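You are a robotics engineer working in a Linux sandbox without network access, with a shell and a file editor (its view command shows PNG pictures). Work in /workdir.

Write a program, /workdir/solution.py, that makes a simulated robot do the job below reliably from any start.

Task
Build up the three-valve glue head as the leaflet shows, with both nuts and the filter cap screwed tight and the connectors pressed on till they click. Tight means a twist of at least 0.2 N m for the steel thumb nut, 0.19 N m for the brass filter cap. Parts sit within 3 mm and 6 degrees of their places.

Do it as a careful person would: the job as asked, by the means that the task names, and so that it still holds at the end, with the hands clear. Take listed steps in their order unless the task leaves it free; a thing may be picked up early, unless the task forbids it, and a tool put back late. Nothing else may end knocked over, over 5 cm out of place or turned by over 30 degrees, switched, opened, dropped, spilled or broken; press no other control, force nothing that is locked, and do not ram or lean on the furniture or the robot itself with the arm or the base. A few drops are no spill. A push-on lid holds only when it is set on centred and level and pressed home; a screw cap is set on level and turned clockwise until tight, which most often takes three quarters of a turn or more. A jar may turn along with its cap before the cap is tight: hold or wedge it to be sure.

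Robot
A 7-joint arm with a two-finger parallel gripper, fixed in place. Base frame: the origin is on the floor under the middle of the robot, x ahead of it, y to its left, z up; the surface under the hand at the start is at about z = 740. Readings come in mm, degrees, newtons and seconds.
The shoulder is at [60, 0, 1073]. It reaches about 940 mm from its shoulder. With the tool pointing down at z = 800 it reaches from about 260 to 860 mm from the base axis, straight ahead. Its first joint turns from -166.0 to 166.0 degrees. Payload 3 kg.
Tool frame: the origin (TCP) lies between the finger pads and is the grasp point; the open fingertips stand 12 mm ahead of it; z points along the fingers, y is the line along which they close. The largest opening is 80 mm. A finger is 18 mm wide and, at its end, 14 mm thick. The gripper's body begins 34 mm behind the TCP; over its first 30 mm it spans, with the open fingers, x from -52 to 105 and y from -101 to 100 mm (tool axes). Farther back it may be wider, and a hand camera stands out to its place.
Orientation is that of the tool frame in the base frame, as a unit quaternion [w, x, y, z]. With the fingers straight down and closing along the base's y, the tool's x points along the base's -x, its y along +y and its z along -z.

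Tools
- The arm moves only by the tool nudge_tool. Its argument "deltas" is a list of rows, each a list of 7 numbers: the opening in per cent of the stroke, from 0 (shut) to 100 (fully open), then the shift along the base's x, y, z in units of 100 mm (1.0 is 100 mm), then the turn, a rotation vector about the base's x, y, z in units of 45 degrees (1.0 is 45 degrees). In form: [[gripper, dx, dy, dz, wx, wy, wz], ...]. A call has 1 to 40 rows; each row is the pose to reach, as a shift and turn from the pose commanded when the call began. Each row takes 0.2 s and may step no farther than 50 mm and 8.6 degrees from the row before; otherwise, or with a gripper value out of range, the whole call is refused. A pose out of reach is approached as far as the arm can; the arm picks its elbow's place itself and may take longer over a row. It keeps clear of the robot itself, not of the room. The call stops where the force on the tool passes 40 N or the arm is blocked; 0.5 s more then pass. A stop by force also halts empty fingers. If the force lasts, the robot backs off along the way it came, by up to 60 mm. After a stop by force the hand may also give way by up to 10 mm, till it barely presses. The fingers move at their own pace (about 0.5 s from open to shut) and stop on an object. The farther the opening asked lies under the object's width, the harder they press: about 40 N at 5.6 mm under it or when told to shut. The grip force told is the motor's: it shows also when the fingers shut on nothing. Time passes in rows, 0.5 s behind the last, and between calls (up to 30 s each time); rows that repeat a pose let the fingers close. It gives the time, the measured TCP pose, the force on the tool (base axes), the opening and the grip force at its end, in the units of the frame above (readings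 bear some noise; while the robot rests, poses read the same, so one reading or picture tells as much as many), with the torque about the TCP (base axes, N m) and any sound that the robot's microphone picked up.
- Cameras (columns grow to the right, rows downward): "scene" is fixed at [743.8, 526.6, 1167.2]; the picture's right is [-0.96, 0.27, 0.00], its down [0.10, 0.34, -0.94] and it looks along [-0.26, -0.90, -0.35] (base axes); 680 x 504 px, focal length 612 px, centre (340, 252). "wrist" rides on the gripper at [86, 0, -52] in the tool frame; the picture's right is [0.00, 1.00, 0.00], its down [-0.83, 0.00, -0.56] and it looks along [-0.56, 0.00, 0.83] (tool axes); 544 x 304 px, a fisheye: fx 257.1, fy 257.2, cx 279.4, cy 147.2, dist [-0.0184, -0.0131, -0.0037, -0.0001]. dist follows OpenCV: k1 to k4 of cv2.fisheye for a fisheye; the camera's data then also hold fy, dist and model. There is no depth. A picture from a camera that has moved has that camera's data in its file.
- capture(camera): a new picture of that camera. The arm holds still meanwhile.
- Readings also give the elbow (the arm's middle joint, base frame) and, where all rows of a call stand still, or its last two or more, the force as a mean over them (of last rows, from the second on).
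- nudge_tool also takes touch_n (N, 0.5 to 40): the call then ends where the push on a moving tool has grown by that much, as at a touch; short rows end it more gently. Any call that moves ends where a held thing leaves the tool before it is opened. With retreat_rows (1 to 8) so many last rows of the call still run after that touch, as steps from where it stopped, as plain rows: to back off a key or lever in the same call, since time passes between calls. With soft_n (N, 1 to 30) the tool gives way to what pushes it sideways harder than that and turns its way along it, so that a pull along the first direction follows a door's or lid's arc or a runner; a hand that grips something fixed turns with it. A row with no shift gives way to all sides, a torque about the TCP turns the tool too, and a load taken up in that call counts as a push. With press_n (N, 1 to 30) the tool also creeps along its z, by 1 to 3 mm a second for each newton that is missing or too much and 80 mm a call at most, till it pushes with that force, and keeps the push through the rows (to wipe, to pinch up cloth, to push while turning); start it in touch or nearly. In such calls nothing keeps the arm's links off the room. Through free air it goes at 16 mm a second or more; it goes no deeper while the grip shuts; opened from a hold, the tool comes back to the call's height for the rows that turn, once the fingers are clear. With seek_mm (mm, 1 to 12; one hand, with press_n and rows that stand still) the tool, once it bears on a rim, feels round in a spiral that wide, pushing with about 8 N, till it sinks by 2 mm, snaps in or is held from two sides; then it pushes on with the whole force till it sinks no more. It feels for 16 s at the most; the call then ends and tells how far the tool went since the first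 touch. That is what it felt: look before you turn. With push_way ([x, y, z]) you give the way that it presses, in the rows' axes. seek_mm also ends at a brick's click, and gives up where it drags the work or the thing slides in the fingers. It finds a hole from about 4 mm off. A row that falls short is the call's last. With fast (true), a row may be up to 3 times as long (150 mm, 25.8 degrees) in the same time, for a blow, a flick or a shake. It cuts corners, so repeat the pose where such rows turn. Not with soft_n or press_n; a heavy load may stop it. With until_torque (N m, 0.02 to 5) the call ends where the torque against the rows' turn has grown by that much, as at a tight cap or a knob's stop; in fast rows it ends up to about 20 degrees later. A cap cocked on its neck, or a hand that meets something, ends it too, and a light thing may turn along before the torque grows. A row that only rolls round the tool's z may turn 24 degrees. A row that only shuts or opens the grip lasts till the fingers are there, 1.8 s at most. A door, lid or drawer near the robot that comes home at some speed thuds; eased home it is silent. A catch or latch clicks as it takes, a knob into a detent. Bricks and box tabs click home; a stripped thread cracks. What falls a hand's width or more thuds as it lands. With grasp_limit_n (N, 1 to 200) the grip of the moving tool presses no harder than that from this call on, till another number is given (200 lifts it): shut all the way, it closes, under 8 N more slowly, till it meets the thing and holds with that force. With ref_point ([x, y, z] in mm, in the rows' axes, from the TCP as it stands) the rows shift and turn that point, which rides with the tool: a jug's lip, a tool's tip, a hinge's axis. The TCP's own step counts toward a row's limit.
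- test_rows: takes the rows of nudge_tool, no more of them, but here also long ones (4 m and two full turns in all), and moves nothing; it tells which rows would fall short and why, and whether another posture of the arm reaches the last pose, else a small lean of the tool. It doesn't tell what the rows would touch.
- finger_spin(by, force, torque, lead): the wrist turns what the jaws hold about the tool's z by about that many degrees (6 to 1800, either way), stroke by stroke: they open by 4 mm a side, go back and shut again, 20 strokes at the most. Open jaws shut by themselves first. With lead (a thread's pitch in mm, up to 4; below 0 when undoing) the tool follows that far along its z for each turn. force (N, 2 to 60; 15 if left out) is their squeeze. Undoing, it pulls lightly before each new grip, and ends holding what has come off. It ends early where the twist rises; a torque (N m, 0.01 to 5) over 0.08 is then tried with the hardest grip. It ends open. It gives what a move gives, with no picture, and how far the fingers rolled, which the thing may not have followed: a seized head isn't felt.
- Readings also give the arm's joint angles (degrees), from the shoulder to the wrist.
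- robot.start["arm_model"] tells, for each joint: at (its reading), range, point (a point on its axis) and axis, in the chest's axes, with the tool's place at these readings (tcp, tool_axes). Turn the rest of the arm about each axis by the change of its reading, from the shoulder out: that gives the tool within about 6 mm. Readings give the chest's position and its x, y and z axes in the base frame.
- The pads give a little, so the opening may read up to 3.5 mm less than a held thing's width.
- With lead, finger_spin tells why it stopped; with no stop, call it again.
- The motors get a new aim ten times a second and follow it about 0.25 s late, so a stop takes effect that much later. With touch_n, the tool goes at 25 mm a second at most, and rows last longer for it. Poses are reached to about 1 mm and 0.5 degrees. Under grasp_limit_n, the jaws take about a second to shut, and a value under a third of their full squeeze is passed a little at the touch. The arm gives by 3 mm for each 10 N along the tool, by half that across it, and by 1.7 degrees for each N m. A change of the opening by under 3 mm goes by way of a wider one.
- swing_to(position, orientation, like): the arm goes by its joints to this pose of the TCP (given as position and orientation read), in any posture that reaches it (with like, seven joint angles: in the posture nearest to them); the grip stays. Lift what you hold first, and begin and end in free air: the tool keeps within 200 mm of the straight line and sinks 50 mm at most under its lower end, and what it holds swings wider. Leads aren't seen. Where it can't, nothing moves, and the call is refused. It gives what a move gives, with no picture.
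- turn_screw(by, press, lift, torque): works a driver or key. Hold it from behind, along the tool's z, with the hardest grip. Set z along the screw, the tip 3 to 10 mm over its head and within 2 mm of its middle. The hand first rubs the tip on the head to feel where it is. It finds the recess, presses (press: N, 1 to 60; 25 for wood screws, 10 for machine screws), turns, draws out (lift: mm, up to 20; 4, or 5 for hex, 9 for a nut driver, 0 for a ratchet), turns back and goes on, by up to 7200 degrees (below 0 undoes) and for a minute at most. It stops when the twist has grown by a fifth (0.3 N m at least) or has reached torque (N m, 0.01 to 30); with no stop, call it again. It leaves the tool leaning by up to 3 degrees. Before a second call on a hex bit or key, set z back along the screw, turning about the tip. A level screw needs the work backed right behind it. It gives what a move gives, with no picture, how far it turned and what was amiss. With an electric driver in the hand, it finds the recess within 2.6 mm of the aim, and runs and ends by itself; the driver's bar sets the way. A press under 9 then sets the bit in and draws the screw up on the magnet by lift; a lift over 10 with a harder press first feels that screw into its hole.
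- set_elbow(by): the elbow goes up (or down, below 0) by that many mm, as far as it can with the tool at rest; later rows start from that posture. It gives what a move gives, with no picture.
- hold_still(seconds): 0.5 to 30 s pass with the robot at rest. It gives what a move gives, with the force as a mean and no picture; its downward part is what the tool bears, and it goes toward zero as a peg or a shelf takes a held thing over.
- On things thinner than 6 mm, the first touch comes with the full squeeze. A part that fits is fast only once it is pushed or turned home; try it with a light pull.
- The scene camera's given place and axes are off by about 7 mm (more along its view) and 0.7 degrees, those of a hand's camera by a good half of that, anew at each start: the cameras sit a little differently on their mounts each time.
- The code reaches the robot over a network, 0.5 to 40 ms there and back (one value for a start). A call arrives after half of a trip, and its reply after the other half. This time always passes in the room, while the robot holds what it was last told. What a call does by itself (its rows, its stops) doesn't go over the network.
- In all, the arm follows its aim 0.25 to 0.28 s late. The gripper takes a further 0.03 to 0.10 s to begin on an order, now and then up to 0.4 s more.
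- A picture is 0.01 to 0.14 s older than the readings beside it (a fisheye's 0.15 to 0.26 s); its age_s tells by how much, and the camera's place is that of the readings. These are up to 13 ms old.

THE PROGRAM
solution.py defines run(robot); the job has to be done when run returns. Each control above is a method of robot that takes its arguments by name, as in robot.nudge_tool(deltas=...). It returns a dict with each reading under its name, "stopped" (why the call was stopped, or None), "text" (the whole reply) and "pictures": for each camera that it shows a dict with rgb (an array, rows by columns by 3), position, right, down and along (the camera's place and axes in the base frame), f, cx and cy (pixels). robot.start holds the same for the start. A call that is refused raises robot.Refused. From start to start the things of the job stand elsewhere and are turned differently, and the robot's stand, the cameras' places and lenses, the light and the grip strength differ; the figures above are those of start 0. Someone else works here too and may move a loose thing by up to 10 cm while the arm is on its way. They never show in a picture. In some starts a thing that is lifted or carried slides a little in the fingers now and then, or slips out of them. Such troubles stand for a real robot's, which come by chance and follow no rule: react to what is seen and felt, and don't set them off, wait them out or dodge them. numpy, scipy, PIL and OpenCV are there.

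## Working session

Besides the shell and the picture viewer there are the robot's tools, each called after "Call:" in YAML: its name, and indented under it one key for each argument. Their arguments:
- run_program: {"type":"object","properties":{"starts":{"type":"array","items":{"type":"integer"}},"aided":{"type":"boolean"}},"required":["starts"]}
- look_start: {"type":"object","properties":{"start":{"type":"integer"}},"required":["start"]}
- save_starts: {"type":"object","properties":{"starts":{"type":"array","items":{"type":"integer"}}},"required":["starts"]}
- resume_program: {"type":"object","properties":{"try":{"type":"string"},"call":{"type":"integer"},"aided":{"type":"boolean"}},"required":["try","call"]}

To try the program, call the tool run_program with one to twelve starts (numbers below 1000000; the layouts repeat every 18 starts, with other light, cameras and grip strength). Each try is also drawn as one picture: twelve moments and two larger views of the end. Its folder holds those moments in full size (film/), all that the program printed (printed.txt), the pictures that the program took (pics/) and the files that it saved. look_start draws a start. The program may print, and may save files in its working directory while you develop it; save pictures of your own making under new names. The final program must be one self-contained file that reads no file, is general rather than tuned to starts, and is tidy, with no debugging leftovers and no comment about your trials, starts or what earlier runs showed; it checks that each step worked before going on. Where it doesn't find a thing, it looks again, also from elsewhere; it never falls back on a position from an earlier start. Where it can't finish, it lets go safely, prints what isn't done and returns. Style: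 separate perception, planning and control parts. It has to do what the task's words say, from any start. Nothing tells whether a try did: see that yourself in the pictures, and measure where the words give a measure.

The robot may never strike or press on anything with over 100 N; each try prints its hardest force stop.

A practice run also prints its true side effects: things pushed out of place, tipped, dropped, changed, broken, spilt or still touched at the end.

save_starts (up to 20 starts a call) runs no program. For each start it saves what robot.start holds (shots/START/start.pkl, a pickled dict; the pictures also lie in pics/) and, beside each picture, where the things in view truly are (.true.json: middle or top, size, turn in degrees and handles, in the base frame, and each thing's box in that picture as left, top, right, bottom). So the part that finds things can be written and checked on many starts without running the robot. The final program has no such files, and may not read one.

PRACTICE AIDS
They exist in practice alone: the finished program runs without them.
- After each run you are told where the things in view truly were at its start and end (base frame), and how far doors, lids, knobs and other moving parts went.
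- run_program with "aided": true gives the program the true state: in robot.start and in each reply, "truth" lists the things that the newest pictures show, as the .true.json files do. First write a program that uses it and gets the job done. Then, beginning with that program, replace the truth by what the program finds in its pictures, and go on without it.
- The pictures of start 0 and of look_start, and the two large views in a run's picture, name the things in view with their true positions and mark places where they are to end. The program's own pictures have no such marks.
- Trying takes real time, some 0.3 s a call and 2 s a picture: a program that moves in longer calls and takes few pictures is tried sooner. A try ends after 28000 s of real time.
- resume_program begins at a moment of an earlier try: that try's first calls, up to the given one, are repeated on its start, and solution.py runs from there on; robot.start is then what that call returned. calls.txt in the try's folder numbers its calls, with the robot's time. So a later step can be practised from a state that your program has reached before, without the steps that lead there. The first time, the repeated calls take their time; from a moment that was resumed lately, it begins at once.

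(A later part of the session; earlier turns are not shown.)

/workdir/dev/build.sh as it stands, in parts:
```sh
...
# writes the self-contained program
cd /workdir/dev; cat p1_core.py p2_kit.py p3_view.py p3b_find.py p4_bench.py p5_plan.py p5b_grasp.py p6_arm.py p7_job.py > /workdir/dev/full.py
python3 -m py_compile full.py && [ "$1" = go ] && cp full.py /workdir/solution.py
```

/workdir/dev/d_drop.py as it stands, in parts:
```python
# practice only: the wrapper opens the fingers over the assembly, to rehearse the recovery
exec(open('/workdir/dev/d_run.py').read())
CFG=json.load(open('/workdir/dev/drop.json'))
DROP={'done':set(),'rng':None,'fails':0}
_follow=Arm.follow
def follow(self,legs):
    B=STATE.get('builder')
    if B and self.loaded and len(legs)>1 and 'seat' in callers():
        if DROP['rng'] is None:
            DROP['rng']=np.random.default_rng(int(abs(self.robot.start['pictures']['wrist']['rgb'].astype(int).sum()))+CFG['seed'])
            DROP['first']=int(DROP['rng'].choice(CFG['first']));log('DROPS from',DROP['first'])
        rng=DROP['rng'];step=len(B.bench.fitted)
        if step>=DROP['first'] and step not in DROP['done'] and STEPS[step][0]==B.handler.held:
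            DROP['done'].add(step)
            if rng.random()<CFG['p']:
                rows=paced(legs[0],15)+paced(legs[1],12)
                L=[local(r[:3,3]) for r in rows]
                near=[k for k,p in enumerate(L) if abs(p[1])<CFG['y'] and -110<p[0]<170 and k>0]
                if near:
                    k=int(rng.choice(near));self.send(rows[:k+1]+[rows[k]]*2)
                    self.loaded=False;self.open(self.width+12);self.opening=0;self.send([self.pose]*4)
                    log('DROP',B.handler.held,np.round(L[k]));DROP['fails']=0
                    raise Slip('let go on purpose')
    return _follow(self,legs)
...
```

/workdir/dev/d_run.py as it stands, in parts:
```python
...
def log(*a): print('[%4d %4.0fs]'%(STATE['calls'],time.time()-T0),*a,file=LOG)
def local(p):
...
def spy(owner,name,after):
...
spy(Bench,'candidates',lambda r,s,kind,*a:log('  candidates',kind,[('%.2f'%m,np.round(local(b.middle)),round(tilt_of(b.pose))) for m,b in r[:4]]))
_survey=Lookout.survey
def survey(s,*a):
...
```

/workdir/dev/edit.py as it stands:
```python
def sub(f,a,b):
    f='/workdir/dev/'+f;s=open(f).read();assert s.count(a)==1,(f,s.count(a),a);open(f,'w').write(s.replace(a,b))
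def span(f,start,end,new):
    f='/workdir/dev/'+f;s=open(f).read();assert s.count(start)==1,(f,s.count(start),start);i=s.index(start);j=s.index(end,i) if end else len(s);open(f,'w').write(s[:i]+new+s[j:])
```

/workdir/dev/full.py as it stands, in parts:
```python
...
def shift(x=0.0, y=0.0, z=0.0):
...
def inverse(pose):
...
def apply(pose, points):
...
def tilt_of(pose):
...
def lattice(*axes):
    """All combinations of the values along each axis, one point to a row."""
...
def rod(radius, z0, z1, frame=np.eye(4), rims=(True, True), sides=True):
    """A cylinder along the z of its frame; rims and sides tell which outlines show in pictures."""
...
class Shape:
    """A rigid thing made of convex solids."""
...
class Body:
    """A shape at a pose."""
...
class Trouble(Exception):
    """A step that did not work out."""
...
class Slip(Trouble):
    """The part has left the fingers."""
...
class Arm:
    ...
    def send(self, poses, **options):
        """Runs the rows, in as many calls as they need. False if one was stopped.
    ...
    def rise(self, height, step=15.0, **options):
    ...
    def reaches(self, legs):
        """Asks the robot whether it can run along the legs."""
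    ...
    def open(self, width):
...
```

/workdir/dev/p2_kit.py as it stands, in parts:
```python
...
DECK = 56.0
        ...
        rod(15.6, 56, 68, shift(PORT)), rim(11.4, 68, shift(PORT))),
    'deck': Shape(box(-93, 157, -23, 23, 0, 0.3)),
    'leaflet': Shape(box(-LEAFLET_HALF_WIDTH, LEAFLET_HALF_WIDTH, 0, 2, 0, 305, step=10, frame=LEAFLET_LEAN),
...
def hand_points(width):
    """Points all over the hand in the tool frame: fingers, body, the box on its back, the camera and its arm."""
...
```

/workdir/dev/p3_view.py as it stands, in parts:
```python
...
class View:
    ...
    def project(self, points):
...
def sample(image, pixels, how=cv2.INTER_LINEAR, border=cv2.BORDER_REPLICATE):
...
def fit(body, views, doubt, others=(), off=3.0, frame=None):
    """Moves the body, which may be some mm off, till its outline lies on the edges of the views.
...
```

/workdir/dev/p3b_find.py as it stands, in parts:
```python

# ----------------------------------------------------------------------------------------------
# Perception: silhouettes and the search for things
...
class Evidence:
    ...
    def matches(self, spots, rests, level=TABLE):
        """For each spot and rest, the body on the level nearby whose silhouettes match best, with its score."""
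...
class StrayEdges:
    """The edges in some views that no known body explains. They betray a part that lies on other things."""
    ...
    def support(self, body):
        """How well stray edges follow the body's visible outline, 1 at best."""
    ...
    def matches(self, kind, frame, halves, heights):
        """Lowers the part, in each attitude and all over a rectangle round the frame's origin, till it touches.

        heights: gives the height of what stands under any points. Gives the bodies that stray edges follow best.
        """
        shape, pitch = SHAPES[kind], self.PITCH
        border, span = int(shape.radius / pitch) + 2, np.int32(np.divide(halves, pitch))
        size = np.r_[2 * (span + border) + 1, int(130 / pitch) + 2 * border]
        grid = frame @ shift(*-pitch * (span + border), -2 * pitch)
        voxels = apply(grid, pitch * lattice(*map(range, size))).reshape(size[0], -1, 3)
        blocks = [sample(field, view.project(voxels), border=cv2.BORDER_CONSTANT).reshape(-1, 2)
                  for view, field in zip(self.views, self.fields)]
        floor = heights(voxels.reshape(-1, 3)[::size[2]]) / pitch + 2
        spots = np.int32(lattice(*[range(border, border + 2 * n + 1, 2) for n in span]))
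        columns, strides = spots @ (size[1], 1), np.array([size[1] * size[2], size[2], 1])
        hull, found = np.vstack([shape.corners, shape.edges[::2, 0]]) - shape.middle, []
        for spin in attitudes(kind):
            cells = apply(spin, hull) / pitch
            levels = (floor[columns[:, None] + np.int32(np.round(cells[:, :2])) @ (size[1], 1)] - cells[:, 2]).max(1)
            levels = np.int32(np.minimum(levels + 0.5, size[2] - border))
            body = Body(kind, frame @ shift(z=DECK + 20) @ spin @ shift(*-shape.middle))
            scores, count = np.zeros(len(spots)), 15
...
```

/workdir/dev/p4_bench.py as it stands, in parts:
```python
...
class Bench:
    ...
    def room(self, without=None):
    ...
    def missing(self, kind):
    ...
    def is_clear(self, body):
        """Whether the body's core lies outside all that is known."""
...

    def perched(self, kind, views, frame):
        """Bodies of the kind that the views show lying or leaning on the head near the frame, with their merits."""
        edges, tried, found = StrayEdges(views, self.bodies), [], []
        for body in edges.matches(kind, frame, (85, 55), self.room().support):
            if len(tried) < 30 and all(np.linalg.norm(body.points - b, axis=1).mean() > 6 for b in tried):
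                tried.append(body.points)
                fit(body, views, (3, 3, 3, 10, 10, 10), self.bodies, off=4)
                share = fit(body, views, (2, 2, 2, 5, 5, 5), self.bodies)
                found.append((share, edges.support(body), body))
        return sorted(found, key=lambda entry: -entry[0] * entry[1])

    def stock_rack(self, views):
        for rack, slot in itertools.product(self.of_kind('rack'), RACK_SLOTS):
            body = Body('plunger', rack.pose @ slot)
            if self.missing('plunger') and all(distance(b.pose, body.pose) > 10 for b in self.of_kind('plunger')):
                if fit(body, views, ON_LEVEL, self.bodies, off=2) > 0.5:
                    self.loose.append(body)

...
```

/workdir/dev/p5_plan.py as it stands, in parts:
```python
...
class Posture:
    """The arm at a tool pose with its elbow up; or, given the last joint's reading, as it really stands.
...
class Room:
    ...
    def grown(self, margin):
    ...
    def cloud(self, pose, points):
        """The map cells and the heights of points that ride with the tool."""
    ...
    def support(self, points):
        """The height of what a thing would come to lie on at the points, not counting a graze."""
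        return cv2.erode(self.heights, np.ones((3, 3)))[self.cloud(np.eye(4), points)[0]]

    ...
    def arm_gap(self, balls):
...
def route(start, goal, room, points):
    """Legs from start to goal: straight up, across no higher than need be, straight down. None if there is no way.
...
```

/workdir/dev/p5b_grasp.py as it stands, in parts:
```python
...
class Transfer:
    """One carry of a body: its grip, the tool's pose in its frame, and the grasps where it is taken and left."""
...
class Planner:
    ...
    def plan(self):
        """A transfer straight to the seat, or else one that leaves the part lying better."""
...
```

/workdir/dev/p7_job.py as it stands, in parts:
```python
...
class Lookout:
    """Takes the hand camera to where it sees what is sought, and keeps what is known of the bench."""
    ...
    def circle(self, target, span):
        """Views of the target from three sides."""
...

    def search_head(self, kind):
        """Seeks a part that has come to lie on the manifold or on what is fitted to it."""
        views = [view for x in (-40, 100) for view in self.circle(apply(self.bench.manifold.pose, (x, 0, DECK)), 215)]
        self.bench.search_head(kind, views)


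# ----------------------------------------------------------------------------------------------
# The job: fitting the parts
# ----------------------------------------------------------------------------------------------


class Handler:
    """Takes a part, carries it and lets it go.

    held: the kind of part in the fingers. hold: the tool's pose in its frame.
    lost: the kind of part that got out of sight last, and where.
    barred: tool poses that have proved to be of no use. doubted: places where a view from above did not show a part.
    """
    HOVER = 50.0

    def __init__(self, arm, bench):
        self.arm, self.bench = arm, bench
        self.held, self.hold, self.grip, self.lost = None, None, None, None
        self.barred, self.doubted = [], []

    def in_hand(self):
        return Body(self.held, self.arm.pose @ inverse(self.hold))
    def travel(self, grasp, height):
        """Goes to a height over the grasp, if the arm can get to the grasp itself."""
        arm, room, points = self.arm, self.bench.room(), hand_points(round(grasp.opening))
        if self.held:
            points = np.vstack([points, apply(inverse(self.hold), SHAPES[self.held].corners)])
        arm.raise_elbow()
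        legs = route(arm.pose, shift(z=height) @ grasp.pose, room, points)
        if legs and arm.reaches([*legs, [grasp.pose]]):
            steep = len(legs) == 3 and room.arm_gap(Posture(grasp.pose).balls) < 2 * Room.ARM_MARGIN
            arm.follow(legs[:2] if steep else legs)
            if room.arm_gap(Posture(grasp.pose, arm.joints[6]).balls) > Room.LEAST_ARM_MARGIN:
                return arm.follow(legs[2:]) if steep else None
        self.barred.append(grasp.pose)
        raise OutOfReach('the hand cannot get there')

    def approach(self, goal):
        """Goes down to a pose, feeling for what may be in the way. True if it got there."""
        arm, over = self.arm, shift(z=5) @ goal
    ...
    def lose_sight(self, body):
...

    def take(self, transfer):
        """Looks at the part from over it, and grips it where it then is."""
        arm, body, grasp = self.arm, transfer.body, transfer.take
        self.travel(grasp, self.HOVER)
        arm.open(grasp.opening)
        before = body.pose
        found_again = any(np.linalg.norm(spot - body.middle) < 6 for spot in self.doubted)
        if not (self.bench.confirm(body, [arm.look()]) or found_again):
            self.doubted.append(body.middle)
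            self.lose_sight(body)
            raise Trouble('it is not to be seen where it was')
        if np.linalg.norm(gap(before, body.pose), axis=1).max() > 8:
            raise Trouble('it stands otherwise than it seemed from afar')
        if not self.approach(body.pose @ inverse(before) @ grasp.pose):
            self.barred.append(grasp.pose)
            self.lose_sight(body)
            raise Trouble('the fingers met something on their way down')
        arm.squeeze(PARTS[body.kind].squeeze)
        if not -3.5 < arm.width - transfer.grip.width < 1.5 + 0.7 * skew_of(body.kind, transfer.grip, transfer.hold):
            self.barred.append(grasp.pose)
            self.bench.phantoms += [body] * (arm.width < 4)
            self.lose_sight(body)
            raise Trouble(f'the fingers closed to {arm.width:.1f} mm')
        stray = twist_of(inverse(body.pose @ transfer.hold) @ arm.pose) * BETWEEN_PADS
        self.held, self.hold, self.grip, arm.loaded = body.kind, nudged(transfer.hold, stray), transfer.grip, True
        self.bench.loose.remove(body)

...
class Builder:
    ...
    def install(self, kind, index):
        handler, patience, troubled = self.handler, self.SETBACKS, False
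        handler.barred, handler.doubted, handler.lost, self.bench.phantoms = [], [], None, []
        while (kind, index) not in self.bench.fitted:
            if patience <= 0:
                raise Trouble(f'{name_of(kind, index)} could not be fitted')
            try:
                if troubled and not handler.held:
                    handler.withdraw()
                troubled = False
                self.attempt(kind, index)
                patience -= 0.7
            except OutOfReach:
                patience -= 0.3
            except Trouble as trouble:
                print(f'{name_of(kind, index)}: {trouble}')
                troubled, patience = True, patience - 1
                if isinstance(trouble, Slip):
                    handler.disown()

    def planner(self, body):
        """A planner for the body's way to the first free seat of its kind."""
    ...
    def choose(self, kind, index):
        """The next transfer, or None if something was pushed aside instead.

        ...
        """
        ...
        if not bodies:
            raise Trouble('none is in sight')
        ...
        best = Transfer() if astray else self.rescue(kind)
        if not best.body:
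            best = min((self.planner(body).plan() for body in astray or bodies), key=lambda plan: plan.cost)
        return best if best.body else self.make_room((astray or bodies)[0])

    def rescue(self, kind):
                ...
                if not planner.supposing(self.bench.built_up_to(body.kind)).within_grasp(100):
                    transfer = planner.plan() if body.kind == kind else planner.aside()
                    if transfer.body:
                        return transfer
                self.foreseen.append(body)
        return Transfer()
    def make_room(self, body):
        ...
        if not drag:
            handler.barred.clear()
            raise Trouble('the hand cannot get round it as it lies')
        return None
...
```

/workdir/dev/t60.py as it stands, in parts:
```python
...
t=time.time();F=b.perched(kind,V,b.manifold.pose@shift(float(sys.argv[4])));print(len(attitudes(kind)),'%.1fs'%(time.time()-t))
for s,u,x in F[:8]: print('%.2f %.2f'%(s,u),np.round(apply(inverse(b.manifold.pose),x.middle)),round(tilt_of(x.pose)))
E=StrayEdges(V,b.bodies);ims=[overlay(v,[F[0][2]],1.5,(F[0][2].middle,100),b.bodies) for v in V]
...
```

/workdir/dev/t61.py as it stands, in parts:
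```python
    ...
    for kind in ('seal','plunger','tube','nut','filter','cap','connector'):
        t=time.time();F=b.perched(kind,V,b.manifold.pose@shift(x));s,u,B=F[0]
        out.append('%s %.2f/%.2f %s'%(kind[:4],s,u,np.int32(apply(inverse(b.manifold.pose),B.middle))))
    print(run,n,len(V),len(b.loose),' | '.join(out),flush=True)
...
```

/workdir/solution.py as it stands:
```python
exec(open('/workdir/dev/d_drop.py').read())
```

View /workdir/view/m.png

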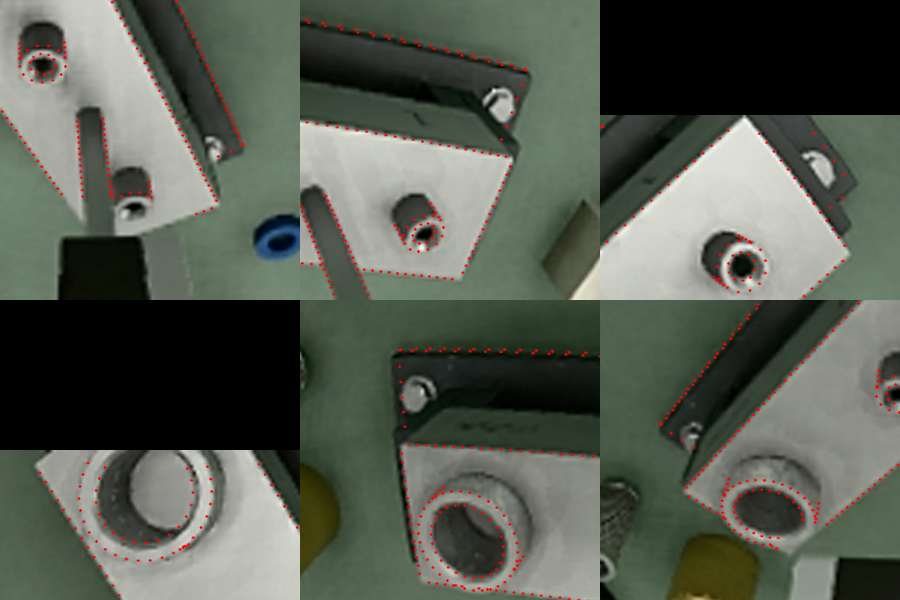

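```bash
cd /workdir/dev; cat > ed4.py <<'EOF'
from edit import *
sub('p2_kit.py',"""    'deck': Shape(""","""    'screws': Shape(*[rod(4.5, 3, 6.5, shift(*spot)) for spot in lattice((-111, 175.5), (-24, 24))]),
    'deck': Shape(""")
span('p4_bench.py','    def perched(self','    def stock_rack','''    def perched(self, kind, views, frame):
        """Bodies of the kind that the views show lying or leaning on the head near the frame, each with its merit."""
        edges, tried, found = StrayEdges(views, [*self.bodies, Body('screws', self.manifold.pose)]), [], []
        for body in edges.matches(kind, frame, (95, 55), self.room().support):
            if len(tried) < 30 and all(np.linalg.norm(body.points - points, axis=1).mean() > 6 for points in tried):
                tried.append(body.points)
                fit(body, views, (3, 3, 3, 10, 10, 10), self.bodies, off=4)
                found.append((2 * fit(body, views, (2, 2, 2, 5, 5, 5), self.bodies) * edges.support(body), body))
        return sorted(found, key=lambda entry: -entry[0])

''')
span('p3b_find.py','        voxels = apply(grid','        spots = np.int32(lattice(*[range(border','''        plan = apply(grid, pitch * lattice(range(size[0]), range(size[1]), [0]))
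        slabs = np.split(plan[:, None], size[0])
        blocks = [np.vstack([sample(field, view.project(slab + pitch * np.outer(range(size[2]), Z)),
                                    border=cv2.BORDER_CONSTANT) for slab in slabs]).reshape(-1, 2)
                  for view, field in zip(self.views, self.fields)]
        floor = heights(plan) / pitch + 2
''')
span('p7_job.py','    def search_head(self','# ------','''    def search_head(self, kind):
        """Seeks a part that has come to lie on the manifold or on what is fitted to it."""
        bench, found = self.bench, []
        for frame in (bench.manifold.pose @ shift(x) for x in (-45, 110)):
            found += bench.perched(kind, self.circle(apply(frame, DECK * Z), 215), frame)
        for merit, body in sorted(found, key=lambda entry: -entry[0]):
            if merit > bench.LIKELY and bench.missing(kind) and bench.is_clear(body):
                return bench.loose.append(body)


''')
sub('p5_plan.py',"        return cv2.erode(self.heights, np.ones((3, 3)))","        return cv2.erode(self.heights, np.ones((3, 3), np.uint8))")
# balks
sub('p7_job.py','''    barred: tool poses that have proved to be of no use. doubted: places where a view from above did not show a part.
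''','''    barred: tool poses that have proved to be of no use. doubted: places where a view from above did not show a part.
    balks: places where the fingers did not get round a part.
''')
sub('p7_job.py',"        self.barred, self.doubted = [], []\n","        self.barred, self.doubted, self.balks = [], [], []\n")
sub('p7_job.py','''    def take(self, transfer):''','''    def balk(self, transfer, why):
        self.barred.append(transfer.take.pose)
        self.balks.append(transfer.body.middle)
        self.lose_sight(transfer.body)
        raise Trouble(why)

    def hopeless(self, body):
        """Whether the fingers have failed several times to get round the body where it is."""
        return sum(np.linalg.norm(spot - body.middle) < 15 for spot in self.balks) >= 3

    def take(self, transfer):''')
sub('p7_job.py','''            self.barred.append(grasp.pose)
            self.lose_sight(body)
            raise Trouble('the fingers met something on their way down')
        arm.squeeze''','''            self.balk(transfer, 'the fingers met something on their way down')
        arm.squeeze''')
sub('p7_job.py','''            self.barred.append(grasp.pose)
            self.bench.phantoms += [body] * (arm.width < 4)
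            self.lose_sight(body)
            raise Trouble(f'the fingers closed to {arm.width:.1f} mm')
''','''            self.bench.phantoms += [body] * (arm.width < 4)
            self.balk(transfer, f'the fingers closed to {arm.width:.1f} mm')
''')
sub('p7_job.py',"""        handler.barred, handler.doubted, handler.lost, self.bench.phantoms = [], [], None, []
""","""        handler.barred, handler.doubted, handler.lost, self.bench.phantoms = [], [], None, []
""")
sub('p7_job.py',"""        if not best.body:
            best = min((self.planner(body).plan() for body in astray or bodies), key=lambda plan: plan.cost)
""","""        if not best.body:
            plans = [self.planner(body).plan() for body in astray or bodies if not self.handler.hopeless(body)]
            best = min(plans, key=lambda plan: plan.cost, default=best)
""")
sub('p7_job.py',"""        transfer = planner.plan()
        if transfer.body:
            return transfer
        drag, enough""","""        transfer = Transfer() if handler.hopeless(body) else planner.plan()
        if transfer.body:
            return transfer
        drag, enough""")
sub('p7_job.py',"""            handler.barred.clear()
            raise Trouble('the hand cannot""","""            handler.barred, handler.balks = [], []
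            raise Trouble('the hand cannot""")
EOF
python3 ed4.py; ./build.sh; sed -i "s/for s,u,x in F\[:8\]: print('%.2f %.2f'%(s,u)/for s,x in F[:5]: print('%.2f'%s/; s/F\[0\]\[2\]/F[0][1]/g" t60.py; sed -i "s/s,u,B=F\[0\]/s,B=F[0]/; s/%.2f\/%.2f %s'%(kind\[:4\],s,u,/%.2f %s'%(kind[:4],s,/; s/\[:5\]:/[:3]:/" t61.py; (python3 t61.py 0 4 > o1.txt 2>&1 & python3 t61.py 3 4 > o2.txt 2>&1; wait); cat o1.txt o2.txt | sed 's/  */ /g'
```

```text
26
033_start36 114 3 20 seal 0.16 [100 8 68] | plun 0.14 [178 27 28] | tube 0.13 [104 -14 88] | nut 0.10 [101 9 70] | filt 0.49 [104 -14 79] | cap 0.08 [104 3 91] | conn 0.16 [27 30 69]
033_start37 113 3 20 seal 0.27 [-41 -31 13] | plun 0.08 [131 28 15] | tube 0.06 [69 2 84] | nut 0.09 [-5 29 65] | filt 0.10 [70 -9 63] | cap 0.04 [ 90 -19 75] | conn 0.09 [-17 -25 68]
033_start37 202 3 20 seal 0.26 [-32 0 132] | plun 0.18 [-28 -24 71] | tube 0.26 [-38 -12 112] | nut 0.71 [-32 0 128] | filt 0.13 [24 -8 75] | cap 0.05 [-24 -12 128] | conn 0.11 [-35 2 128]
262
26
033_start37 88 3 20 seal 0.15 [ 3 27 2] | plun 0.16 [-107 25 26] | tube 0.04 [ 26 27 121] | nut 0.09 [57 27 68] | filt 0.14 [33 29 81] | cap 0.06 [ 8 27 105] | conn 0.08 [35 26 69]
033_start37 192 3 20 seal 0.24 [49 52 2] | plun 0.25 [49 49 23] | tube 0.15 [34 56 8] | nut 0.21 [52 53 9] | filt 0.36 [37 54 8] | cap 0.11 [-61 54 24] | conn 0.36 [49 52 7]
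033_start37 253 3 20 seal 0.12 [178 -23 10] | plun 0.13 [178 25 28] | tube 0.12 [117 6 79] | nut 0.14 [180 25 9] | filt 0.12 [113 3 80] | cap 0.74 [132 0 82] | conn 0.11 [176 8 12]
260
```

```bash
cd /workdir/dev; python3 - <<'EOF'
from edit import *
sub('d_drop.py',"""            if rng.random()<CFG['p']:
""","""            if CFG.get('gentle') and rng.random()<CFG['p']:
                H=B.handler;room=B.bench.room();pts=np.vstack([hand_points(round(self.width+12)),apply(inverse(H.hold),SHAPES[H.held].corners)])
                goal=legs[-1][-1];mid=apply(goal@inverse(H.hold),SHAPES[H.held].middle)
                want=apply(B.bench.manifold.pose,(rng.uniform(-85,150),rng.uniform(-20,20),0))
                pose=shift(*(want-mid)*(1,1,0))@goal;cells,hs=room.cloud(pose,pts)
                pose=shift(z=(room.grown(2)[cells]-hs).max()+CFG['gentle'])@pose
                way=route(self.pose,pose,room,pts)
                if way and self.reaches(way) and room.arm_gap(Posture(pose).balls)>20:
                    _follow(self,way);self.loaded=False;self.open(self.width+12);self.rise(40);self.opening=0;self.send([self.pose]*4)
                    log('DROP',H.held,np.round(local(pose[:3,3])));DROP['fails']=0
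                    raise Slip('let go on purpose')
            elif not CFG.get('gentle') and rng.random()<CFG['p']:
""")
sub('d_run.py',"_survey=Lookout.survey","""spy(Bench,'perched',lambda r,s,kind,*a:log('  PERCHED',kind,[('%.2f'%m,np.round(local(b.middle)),round(tilt_of(b.pose))) for m,b in r[:2]]))
_survey=Lookout.survey""")
EOF
echo '{"seed":1,"first":[0,0,3,6,9,12,13,15],"p":0.7,"y":30,"fails":1,"gentle":4}' > drop.json; cat ../solution.py
```

```text
exec(open('/workdir/dev/d_drop.py').read())
```

Call:
run_program:
  starts: [51,52,53,54,55,56,57,58]
  aided: true

```text
start 51: the program ran to its end; ended at 1577 s after 1121 calls; force stops 0; side effects: none; picture: runs/034_start51/film.png
truly, at the start (base frame, mm): small blue seal middle [900.0, 240.0, 744.0], turned -114.0 degrees; plunger needle middle [645.0, 322.0, 769.0], turned -73.0 degrees; core tube middle [512.0, -39.0, 766.0], turned -141.0 degrees; black valve coil middle [438.0, -45.0, 757.0], turned -73.0 degrees; small blue seal middle [481.0, 96.0, 744.0], turned 83.0 degrees; plunger needle middle [658.0, 279.0, 769.0], turned -73.0 degrees; core tube middle [420.0, 218.0, 766.0], turned 133.0 degrees; black valve coil middle [722.0, -298.0, 757.0], turned 174.0 degrees; small blue seal middle [506.0, 281.0, 744.0], turned 136.0 degrees; plunger needle middle [671.0, 236.0, 769.0], turned -73.0 degrees; core tube middle [759.0, 265.0, 766.0], turned -123.0 degrees; black valve coil middle [721.0, -185.0, 757.0], turned -104.0 degrees; red clamp bar middle [708.0, 83.0, 745.0], turned -127.0 degrees; short filter screen middle [650.0, -194.0, 763.0], turned -77.0 degrees; grey connector middle [594.0, -224.0, 752.0], turned -13.0 degrees; grey connector middle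 [457.0, -191.0, 752.0], turned -132.0 degrees
truly, at the end (base frame, mm): black valve coil middle [577.0, 11.0, 827.0], turned -89.0 degrees; black valve coil middle [577.0, 78.0, 827.0], turned -90.0 degrees; small blue seal middle [590.0, 77.0, 800.0], turned 157.0 degrees; core tube middle [590.0, 78.0, 829.0], turned -140.0 degrees; black valve coil middle [577.0, -53.0, 827.0], turned -90.0 degrees; red clamp bar middle [590.0, 12.0, 849.0], turned -90.0 degrees; grey connector middle [554.0, -53.0, 832.0], turned -90.0 degrees; grey connector middle [554.0, 10.0, 832.0], turned -86.0 degrees; grey connector middle [554.0, 78.0, 832.0], turned -90.0 degrees; steel thumb nut middle [590.0, 44.0, 861.0], turned 22.0 degrees; steel thumb nut middle [590.0, -21.0, 861.0], turned -136.0 degrees; brass filter cap middle [590.0, -120.0, 817.0], turned 133.0 degrees; leaflet middle [912.0, -18.0, 873.0], turned -97.0 degrees
connector 2: let go on purpose
filter screen: let go on purpose
filter cap: let go on purpose
filter cap: the part slipped out of the fingers
filter cap: the part slipped out of the fingers
The glue head is built up.

start 52: the program ran to its end; ended at 434 s after 316 calls; force stops 0; side effects: gh seal2 on the floor; picture: runs/034_start52/film.png
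truly, at the start (base frame, mm): small blue seal middle [232.0, 678.0, 744.0], turned -108.0 degrees; plunger needle middle [393.0, 744.0, 769.0], turned -71.0 degrees; core tube middle [560.0, 530.0, 766.0], turned 52.0 degrees; black valve coil middle [658.0, 280.0, 757.0], turned 128.0 degrees; small blue seal middle [374.0, 483.0, 744.0], turned -9.0 degrees; plunger needle middle [408.0, 702.0, 769.0], turned -71.0 degrees; core tube middle [541.0, 659.0, 766.0], turned -50.0 degrees; black valve coil middle [689.0, 451.0, 757.0], turned -19.0 degrees; small blue seal middle [240.0, 491.0, 744.0], turned -103.0 degrees; plunger needle middle [423.0, 659.0, 769.0], turned -71.0 degrees; core tube middle [312.0, 534.0, 766.0], turned -131.0 degrees; black valve coil middle [658.0, 106.0, 757.0], turned -72.0 degrees; red clamp bar middle [608.0, 552.0, 745.0], turned -43.0 degrees; short filter screen middle [702.0, 371.0, 763.0], turned -77.0 degrees; grey connector middle [525.0, 299.0, 752.0], turned 35.0 degrees; grey connector middle [417.0, 381.0, 752.0], turned 128.0 degrees
truly, at the end (base frame, mm): small blue seal middle [469.0, 507.0, 800.0], turned -128.0 degrees; plunger needle middle [393.0, 744.0, 769.0], turned -71.0 degrees; core tube middle [560.0, 530.0, 766.0], turned 52.0 degrees; black valve coil middle [658.0, 280.0, 757.0], turned 128.0 degrees; small blue seal middle [515.0, 462.0, 800.0], turned -24.0 degrees; plunger needle middle [408.0, 702.0, 769.0], turned -71.0 degrees; core tube middle [541.0, 659.0, 766.0], turned -50.0 degrees; black valve coil middle [689.0, 451.0, 757.0], turned -19.0 degrees; plunger needle middle [423.0, 659.0, 769.0], turned -71.0 degrees; core tube middle [312.0, 534.0, 766.0], turned -131.0 degrees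; black valve coil middle [658.0, 106.0, 757.0], turned -72.0 degrees; red clamp bar middle [608.0, 552.0, 745.0], turned -43.0 degrees; short filter screen middle [702.0, 371.0, 763.0], turned -77.0 degrees; grey connector middle [525.0, 299.0, 752.0], turned 35.0 degrees; grey connector middle [417.0, 381.0, 752.0], turned 128.0 degrees; grey connector middle [754.0, 352.0, 752.0], turned -71.0 degrees
seal 1: let go on purpose
seal 2: the part slipped out of the fingers
seal 3: it is not to be seen where it was
Giving up: rehearsal ended.
Not fitted: seal 3, plunger needle 1, plunger needle 2, plunger needle 3, core tube 1, core tube 2, core tube 3, valve coil 1, valve coil 2, valve coil 3, clamp bar, thumb nut 1, thumb nut 2, connector 1, connector 2, connector 3, filter screen, filter cap.

start 53: the program ran to its end; ended at 1892 s after 1335 calls; force stops 0; side effects: none; picture: runs/034_start53/film.png
truly, at the start (base frame, mm): small blue seal middle [441.0, 323.0, 744.0], turned -94.0 degrees; plunger needle middle [308.0, 653.0, 769.0], turned -44.0 degrees; core tube middle [557.0, 543.0, 766.0], turned -60.0 degrees; black valve coil middle [465.0, 222.0, 757.0], turned 60.0 degrees; small blue seal middle [306.0, 753.0, 744.0], turned -149.0 degrees; plunger needle middle [341.0, 622.0, 769.0], turned -44.0 degrees; core tube middle [355.0, 776.0, 766.0], turned -49.0 degrees; black valve coil middle [552.0, 204.0, 757.0], turned -44.0 degrees; small blue seal middle [340.0, 457.0, 744.0], turned -22.0 degrees; plunger needle middle [374.0, 591.0, 769.0], turned -44.0 degrees; core tube middle [346.0, 537.0, 766.0], turned -170.0 degrees; black valve coil middle [481.0, 103.0, 757.0], turned 139.0 degrees; red clamp bar middle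 [614.0, 474.0, 745.0], turned 72.0 degrees; short filter screen middle [400.0, 374.0, 763.0], turned 1.0 degrees; grey connector middle [671.0, 286.0, 752.0], turned -61.0 degrees; grey connector middle [849.0, 275.0, 752.0], turned 131.0 degrees
truly, at the end (base frame, mm): black valve coil middle [517.0, 371.0, 827.0], turned -45.0 degrees; core tube middle [525.0, 380.0, 829.0], turned -46.0 degrees; black valve coil middle [424.0, 462.0, 827.0], turned -45.0 degrees; small blue seal middle [433.0, 472.0, 800.0], turned 3.0 degrees; core tube middle [433.0, 472.0, 829.0], turned 180.0 degrees; black valve coil middle [469.0, 416.0, 827.0], turned -46.0 degrees; red clamp bar middle [480.0, 425.0, 849.0], turned 135.0 degrees; grey connector middle [408.0, 446.0, 832.0], turned -45.0 degrees; grey connector middle [500.0, 355.0, 832.0], turned -45.0 degrees; grey connector middle [453.0, 400.0, 832.0], turned -45.0 degrees; steel thumb nut middle [456.0, 449.0, 861.0], turned -180.0 degrees; steel thumb nut middle [502.0, 403.0, 861.0], turned -3.0 degrees; brass filter cap middle [573.0, 332.0, 817.0], turned -30.0 degrees; leaflet middle [728.0, 636.0, 873.0], turned -44.0 degrees; needle holder middle [341.0, 622.0, 754.0], turned -44.0 degrees
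thumb nut 1: let go on purpose
connector 2: the part slipped out of the fingers
connector 3: let go on purpose
filter screen: let go on purpose
filter cap: let go on purpose
The glue head is built up.

start 54: the program ran to its end; ended at 790 s after 531 calls; force stops 0; side effects: none; picture: runs/034_start54/film.png
truly, at the start (base frame, mm): small blue seal middle [692.0, -70.0, 744.0], turned 132.0 degrees; plunger needle middle [780.0, -203.0, 769.0], turned -127.0 degrees; core tube middle [529.0, -101.0, 766.0], turned 118.0 degrees; black valve coil middle [258.0, -564.0, 757.0], turned 138.0 degrees; small blue seal middle [612.0, -310.0, 744.0], turned -180.0 degrees; plunger needle middle [752.0, -239.0, 769.0], turned -127.0 degrees; core tube middle [684.0, -208.0, 766.0], turned 31.0 degrees; black valve coil middle [283.0, -696.0, 757.0], turned 52.0 degrees; small blue seal middle [742.0, -37.0, 744.0], turned 156.0 degrees; plunger needle middle [725.0, -275.0, 769.0], turned -127.0 degrees; core tube middle [422.0, -202.0, 766.0], turned -174.0 degrees; black valve coil middle [100.0, -513.0, 757.0], turned 112.0 degrees; red clamp bar middle [615.0, -411.0, 745.0], turned -141.0 degrees; short filter screen middle [409.0, -290.0, 763.0], turned -26.0 degrees; grey connector middle [443.0, -589.0, 752.0], turned 120.0 degrees; grey connector middle [207.0, -543.0, 752.0], turned -24.0 degrees
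truly, at the end (base frame, mm): black valve coil middle [534.0, -283.0, 827.0], turned -135.0 degrees; small blue seal middle [451.0, -384.0, 800.0], turned 90.0 degrees; black valve coil middle [441.0, -376.0, 827.0], turned -135.0 degrees; core tube middle [451.0, -385.0, 829.0], turned 167.0 degrees; black valve coil middle [487.0, -330.0, 827.0], turned -135.0 degrees; red clamp bar middle [537.0, -287.0, 858.0], turned -126.0 degrees; short filter screen middle [409.0, -290.0, 763.0], turned -26.0 degrees; grey connector middle [443.0, -589.0, 752.0], turned 120.0 degrees; grey connector middle [207.0, -543.0, 752.0], turned -24.0 degrees; grey connector middle [601.0, -502.0, 752.0], turned -14.0 degrees; steel thumb nut middle [448.0, -502.0, 747.0], turned 14.0 degrees; steel thumb nut middle [298.0, -469.0, 747.0], turned -141.0 degrees; brass filter cap middle [283.0, -316.0, 761.0], turned 110.0 degrees; leaflet middle [670.0, -631.0, 873.0], turned -136.0 degrees
seal 2: the part slipped out of the fingers
valve coil 1: it has slid in the fingers
valve coil 1: it does not sit right
clamp bar: let go on purpose
clamp bar: it is not to be seen where it was
Giving up: rehearsal ended.
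Not fitted: clamp bar, thumb nut 1, thumb nut 2, connector 1, connector 2, connector 3, filter screen, filter cap.

start 55: the program ran to its end; ended at 1373 s after 888 calls; force stops 0; side effects: none; picture: runs/034_start55/film.png
truly, at the start (base frame, mm): small blue seal middle [437.0, 780.0, 744.0], turned -89.0 degrees; plunger needle middle [234.0, 684.0, 769.0], turned -58.0 degrees; core tube middle [131.0, 685.0, 766.0], turned 10.0 degrees; black valve coil middle [632.0, 245.0, 757.0], turned 62.0 degrees; small blue seal middle [290.0, 842.0, 744.0], turned -139.0 degrees; plunger needle middle [258.0, 646.0, 769.0], turned -58.0 degrees; core tube middle [545.0, 598.0, 766.0], turned -58.0 degrees; black valve coil middle [615.0, 483.0, 757.0], turned 1.0 degrees; small blue seal middle [360.0, 362.0, 744.0], turned 174.0 degrees; plunger needle middle [282.0, 608.0, 769.0], turned -58.0 degrees; core tube middle [406.0, 697.0, 766.0], turned 86.0 degrees; black valve coil middle [545.0, 122.0, 757.0], turned -103.0 degrees; red clamp bar middle [453.0, 357.0, 745.0], turned 135.0 degrees; short filter screen middle [711.0, 384.0, 763.0], turned 9.0 degrees; grey connector middle [407.0, 272.0, 752.0], turned 72.0 degrees; grey connector middle [552.0, 446.0, 752.0], turned -178.0 degrees
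truly, at the end (base frame, mm): black valve coil middle [481.0, 406.0, 827.0], turned -45.0 degrees; black valve coil middle [435.0, 452.0, 827.0], turned -45.0 degrees; small blue seal middle [398.0, 507.0, 800.0], turned -176.0 degrees; black valve coil middle [389.0, 498.0, 827.0], turned -45.0 degrees; red clamp bar middle [444.0, 461.0, 849.0], turned -45.0 degrees; short filter screen middle [711.0, 384.0, 763.0], turned 9.0 degrees; grey connector middle [373.0, 482.0, 832.0], turned -45.0 degrees; grey connector middle [419.0, 435.0, 832.0], turned -45.0 degrees; grey connector middle [606.0, 567.0, 752.0], turned -150.0 degrees; steel thumb nut middle [467.0, 438.0, 861.0], turned 164.0 degrees; steel thumb nut middle [421.0, 484.0, 861.0], turned -3.0 degrees; brass filter cap middle [788.0, 362.0, 761.0], turned 146.0 degrees; leaflet middle [699.0, 636.0, 873.0], turned -45.0 degrees
connector 2: let go on purpose
Giving up: rehearsal ended.
Not fitted: connector 3, filter screen, filter cap.

start 56: the program ran to its end; ended at 989 s after 666 calls; force stops 0; side effects: gh nut0 on the floor; picture: runs/034_start56/film.png
truly, at the start (base frame, mm): small blue seal middle [729.0, 417.0, 744.0], turned -8.0 degrees; plunger needle middle [637.0, 403.0, 769.0], turned -121.0 degrees; core tube middle [458.0, 211.0, 766.0], turned -20.0 degrees; black valve coil middle [412.0, -106.0, 757.0], turned 156.0 degrees; small blue seal middle [478.0, 441.0, 744.0], turned -133.0 degrees; plunger needle middle [614.0, 364.0, 769.0], turned -121.0 degrees; core tube middle [661.0, 480.0, 766.0], turned 26.0 degrees; black valve coil middle [511.0, -22.0, 757.0], turned -40.0 degrees; small blue seal middle [738.0, 285.0, 744.0], turned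 162.0 degrees; plunger needle middle [591.0, 325.0, 769.0], turned -121.0 degrees; core tube middle [733.0, 359.0, 766.0], turned 43.0 degrees; black valve coil middle [734.0, -277.0, 757.0], turned 43.0 degrees; red clamp bar middle [724.0, 156.0, 745.0], turned -33.0 degrees; short filter screen middle [742.0, -117.0, 763.0], turned -98.0 degrees; grey connector middle [468.0, 111.0, 752.0], turned -164.0 degrees; grey connector middle [795.0, -185.0, 752.0], turned 7.0 degrees
truly, at the end (base frame, mm): black valve coil middle [577.0, 46.0, 827.0], turned -90.0 degrees; core tube middle [590.0, 176.0, 829.0], turned 5.0 degrees; black valve coil middle [577.0, 112.0, 827.0], turned -90.0 degrees; small blue seal middle [590.0, 177.0, 800.0], turned 172.0 degrees; black valve coil middle [578.0, 177.0, 827.0], turned -90.0 degrees; red clamp bar middle [590.0, 112.0, 849.0], turned -90.0 degrees; short filter screen middle [742.0, -117.0, 763.0], turned -98.0 degrees; grey connector middle [468.0, 111.0, 752.0], turned -164.0 degrees; grey connector middle [795.0, -185.0, 752.0], turned 7.0 degrees; grey connector middle [716.0, 6.0, 752.0], turned -32.0 degrees; steel thumb nut middle [590.0, 145.0, 861.0], turned 126.0 degrees; brass filter cap middle [713.0, -354.0, 761.0], turned 70.0 degrees
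valve coil 1: let go on purpose
valve coil 1: it is not to be seen where it was
thumb nut 2: let go on purpose
Giving up: rehearsal ended.
Not fitted: thumb nut 2, connector 1, connector 2, connector 3, filter screen, filter cap.

start 57: the program ran to its end; ended at 1337 s after 909 calls; force stops 0; side effects: none; picture: runs/034_start57/film.png
truly, at the start (base frame, mm): small blue seal middle [236.0, 649.0, 744.0], turned 38.0 degrees; plunger needle middle [306.0, 813.0, 769.0], turned -62.0 degrees; core tube middle [408.0, 812.0, 766.0], turned -66.0 degrees; black valve coil middle [591.0, 173.0, 757.0], turned -130.0 degrees; small blue seal middle [180.0, 762.0, 744.0], turned -70.0 degrees; plunger needle middle [327.0, 773.0, 769.0], turned -62.0 degrees; core tube middle [508.0, 748.0, 766.0], turned -157.0 degrees; black valve coil middle [843.0, 404.0, 757.0], turned -110.0 degrees; small blue seal middle [41.0, 706.0, 744.0], turned 78.0 degrees; plunger needle middle [348.0, 733.0, 769.0], turned -62.0 degrees; core tube middle [520.0, 572.0, 766.0], turned 172.0 degrees; black valve coil middle [768.0, 275.0, 757.0], turned 141.0 degrees; red clamp bar middle [545.0, 622.0, 745.0], turned -44.0 degrees; short filter screen middle [267.0, 685.0, 763.0], turned 150.0 degrees; grey connector middle [290.0, 517.0, 752.0], turned -108.0 degrees; grey connector middle [457.0, 410.0, 752.0], turned -9.0 degrees
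truly, at the end (base frame, mm): core tube middle [455.0, 521.0, 829.0], turned 75.0 degrees; black valve coil middle [353.0, 603.0, 827.0], turned -45.0 degrees; core tube middle [409.0, 568.0, 829.0], turned -100.0 degrees; black valve coil middle [446.0, 512.0, 827.0], turned -45.0 degrees; small blue seal middle [363.0, 613.0, 800.0], turned 58.0 degrees; core tube middle [363.0, 613.0, 829.0], turned -168.0 degrees; black valve coil middle [399.0, 559.0, 827.0], turned -45.0 degrees; red clamp bar middle [410.0, 567.0, 849.0], turned -45.0 degrees; short filter screen middle [267.0, 685.0, 763.0], turned 150.0 degrees; grey connector middle [383.0, 543.0, 832.0], turned -45.0 degrees; grey connector middle [377.0, 515.0, 751.0], turned -163.0 degrees; grey connector middle [337.0, 586.0, 832.0], turned -44.0 degrees; steel thumb nut middle [386.0, 590.0, 861.0], turned -60.0 degrees; steel thumb nut middle [432.0, 544.0, 861.0], turned 86.0 degrees; brass filter cap middle [722.0, 396.0, 761.0], turned -45.0 degrees; needle holder middle [327.0, 773.0, 754.0], turned -62.0 degrees
valve coil 1: it does not sit right
valve coil 2: it does not sit right
connector 1: let go on purpose
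connector 2: let go on purpose
Giving up: rehearsal ended.
Not fitted: connector 3, filter screen, filter cap.

start 58: the program ran to its end; ended at 1301 s after 860 calls; force stops 1, the hardest at 42 N; side effects: none; picture: runs/034_start58/film.png
truly, at the start (base frame, mm): small blue seal middle [640.0, 128.0, 744.0], turned 25.0 degrees; plunger needle middle [706.0, 356.0, 769.0], turned -91.0 degrees; core tube middle [588.0, 464.0, 766.0], turned 175.0 degrees; black valve coil middle [557.0, -370.0, 757.0], turned -41.0 degrees; small blue seal middle [400.0, 224.0, 744.0], turned 98.0 degrees; plunger needle middle [706.0, 311.0, 769.0], turned -91.0 degrees; core tube middle [510.0, 173.0, 766.0], turned -68.0 degrees; black valve coil middle [573.0, -201.0, 757.0], turned 91.0 degrees; small blue seal middle [633.0, 275.0, 744.0], turned 116.0 degrees; plunger needle middle [705.0, 266.0, 769.0], turned -91.0 degrees; core tube middle [449.0, 412.0, 766.0], turned -62.0 degrees; black valve coil middle [419.0, 0.0, 757.0], turned -81.0 degrees; red clamp bar middle [721.0, 93.0, 745.0], turned -119.0 degrees; short filter screen middle [618.0, -110.0, 763.0], turned -167.0 degrees; grey connector middle [751.0, -160.0, 752.0], turned -145.0 degrees; grey connector middle [788.0, -319.0, 752.0], turned 89.0 degrees
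truly, at the end (base frame, mm): small blue seal middle [590.0, 47.0, 800.0], turned -25.0 degrees; black valve coil middle [577.0, 46.0, 827.0], turned -90.0 degrees; small blue seal middle [590.0, 177.0, 800.0], turned 118.0 degrees; black valve coil middle [577.0, 111.0, 827.0], turned -90.0 degrees; small blue seal middle [590.0, 112.0, 800.0], turned 51.0 degrees; core tube middle [589.0, 177.0, 829.0], turned -91.0 degrees; black valve coil middle [576.0, 177.0, 827.0], turned -90.0 degrees; red clamp bar middle [590.0, 111.0, 849.0], turned -90.0 degrees; short filter screen middle [618.0, -110.0, 763.0], turned -167.0 degrees; grey connector middle [751.0, -160.0, 752.0], turned -145.0 degrees; grey connector middle [788.0, -319.0, 752.0], turned 89.0 degrees; grey connector middle [642.0, 47.0, 752.0], turned -166.0 degrees; steel thumb nut middle [688.0, 26.0, 754.0], turned -123.0 degrees; steel thumb nut middle [590.0, 145.0, 861.0], turned -164.0 degrees; brass filter cap middle [712.0, -253.0, 761.0], turned 155.0 degrees
seal 2: the fingers closed to 0.1 mm
valve coil 2: the arm was stopped on its way (stopped in row 8: the force on the tool passed its limit at 42 N (the readings are from after the stop); the commanded pose is now the measured one)
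valve coil 3: let go on purpose
valve coil 3: the fingers met something on their way down
valve coil 3: the fingers met something on their way down
valve coil 3: the fingers met something on their way down
clamp bar: let go on purpose
clamp bar: the fingers met something on their way down
thumb nut 2: let go on purpose
Giving up: rehearsal ended.
Not fitted: thumb nut 2, connector 1, connector 2, connector 3, filter screen, filter cap.
```

```bash
cd /workdir/runs; for s in 52 54 55 56 57 58; do echo "== $s"; grep -E "TROUBLE|DROP |PERCHED|SHOVE|HINDR|EASE|RESCUE|CRASH" 034_start$s/log.txt | sed 's/^\[ *\([0-9]*\) *[0-9]*s\]/\1/; s/array//g; s/  */ /g; s/\. / /g; s/\.\]/]/g; s/\.,/,/g'| cut -c1-150; done
```

```text
== 52
65 DROP seal [-61 -17 88]
65 TROUBLE seal 0 let go on purpose
95 PERCHED seal [('0.17', ([ 49, -33, 20]), 74), ('0.12', ([-116, 22, 15]), 58)]
104 PERCHED seal [('0.20', ([163, -0, 16]), 91), ('0.19', ([163, 0, 18]), 90)]
181 PERCHED seal [('0.10', ([-118, -5, 13]), 109), ('0.09', ([-118, -3, 16]), 69)]
191 PERCHED seal [('0.15', ([162, -11, 11]), 85), ('0.15', ([164, 0, 19]), 78)]
202 TROUBLE seal 1 the part slipped out of the fingers
241 PERCHED seal [('0.33', ([-34, -33, 20]), 107), ('0.30', ([-37, -33, 20]), 72)]
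250 PERCHED seal [('0.21', ([ 67, -32, 17]), 69), ('0.11', ([180, -20, 5]), 28)]
277 TROUBLE seal 2 it is not to be seen where it was
296 PERCHED seal [('0.34', ([-40, -33, 21]), 72), ('0.33', ([-39, -33, 21]), 107)]
305 PERCHED seal [('0.13', ([162, 1, 14]), 91), ('0.13', ([162, 1, 14]), 89)]
314 SHOVE None False
314 HINDRANCE None
314 EASE None
314 TROUBLE seal 2 the hand cannot get round it as it lies
== 54
103 TROUBLE seal 1 the part slipped out of the fingers
328 TROUBLE coil 0 it has slid in the fingers
348 TROUBLE coil 0 it does not sit right
430 DROP bar [-50 -4 120]
430 TROUBLE bar 0 let go on purpose
450 PERCHED bar [('0.40', ([-18, 29, 13]), 94), ('0.32', ([-4, 31, 29]), 111)]
459 PERCHED bar [('0.21', ([32, 32, 24]), 113), ('0.13', ([74, 34, 18]), 105)]
468 TROUBLE bar 0 it is not to be seen where it was
496 PERCHED bar [('0.18', ([-21, 35, 26]), 103), ('0.18', ([-19, 34, 24]), 103)]
505 PERCHED bar [('0.20', ([28, 32, 27]), 117), ('0.16', ([71, 35, 16]), 86)]
530 TROUBLE bar 0 none is in sight
== 55
48 RESCUE bar
677 DROP connector [119 5 112]
677 TROUBLE connector 1 let go on purpose
706 PERCHED connector [('0.09', ([-26, -28, 79]), 96), ('0.08', ([ 25, -30, 72]), 112)]
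715 PERCHED connector [('0.11', ([179, -15, 18]), 92), ('0.11', ([177, 8, 11]), 91)]
878 PERCHED connector [('0.20', ([ 24, -31, 72]), 103), ('0.14', ([-34, -26, 70]), 98)]
887 PERCHED connector [('0.09', ([177, 6, 13]), 90), ('0.09', ([177, -12, 11]), 1)]
887 TROUBLE connector 2 none is in sight
== 56
274 DROP coil [-26 33 151]
274 TROUBLE coil 0 let go on purpose
303 PERCHED coil [('0.38', ([-138, 49, 17]), 94), ('0.36', ([-126, 36, 22]), 113)]
312 PERCHED coil [('0.10', ([29, 25, 74]), 76), ('0.07', ([22, 35, 98]), 69)]
316 TROUBLE coil 0 it is not to be seen where it was
607 DROP nut [-59 -8 146]
607 TROUBLE nut 1 let go on purpose
626 PERCHED nut [('0.17', ([-31, -28, 68]), 63), ('0.15', ([-23, -33, 84]), 70)]
635 PERCHED nut [('0.17', ([16, 29, 60]), 111), ('0.15', ([34, 32, 63]), 95)]
664 TROUBLE nut 1 none is in sight
== 57
324 TROUBLE coil 0 it does not sit right
375 TROUBLE coil 1 it does not sit right
763 DROP connector [ 26 -6 155]
763 TROUBLE connector 0 let go on purpose
838 DROP connector [109 11 130]
838 TROUBLE connector 1 let go on purpose
850 RESCUE connector
907 SHOVE None False
907 HINDRANCE None
907 EASE None
907 TROUBLE connector 2 the hand cannot get round it as it lies
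== 58
85 TROUBLE seal 1 the fingers closed to 0.1 mm
310 TROUBLE coil 1 the arm was stopped on its way (stopped in row 8: the force on the tool passed its limit at 42 N (the readings are from after the s
341 DROP coil [ 36 18 142]
341 TROUBLE coil 2 let go on purpose
368 TROUBLE coil 2 the fingers met something on their way down
385 TROUBLE coil 2 the fingers met something on their way down
402 TROUBLE coil 2 the fingers met something on their way down
465 SHOVE ('coil', ([ -5, 206, 34]), 'by', ([ 69, -40, -0]), ([ 0, -0, 39]), 0) True
575 DROP bar [-70 12 128]
575 TROUBLE bar 0 let go on purpose
594 TROUBLE bar 0 the fingers met something on their way down
797 DROP nut [112 8 130]
797 TROUBLE nut 1 let go on purpose
826 PERCHED nut [('0.31', ([-60, 24, 53]), 108), ('0.21', ([ 33, -25, 67]), 104)]
835 PERCHED nut [('0.10', ([181, 0, 9]), 9), ('0.10', ([181, -18, 10]), 167)]
859 SHOVE None False
859 HINDRANCE None
859 EASE None
859 TROUBLE nut 1 the hand cannot get round it as it lies
```

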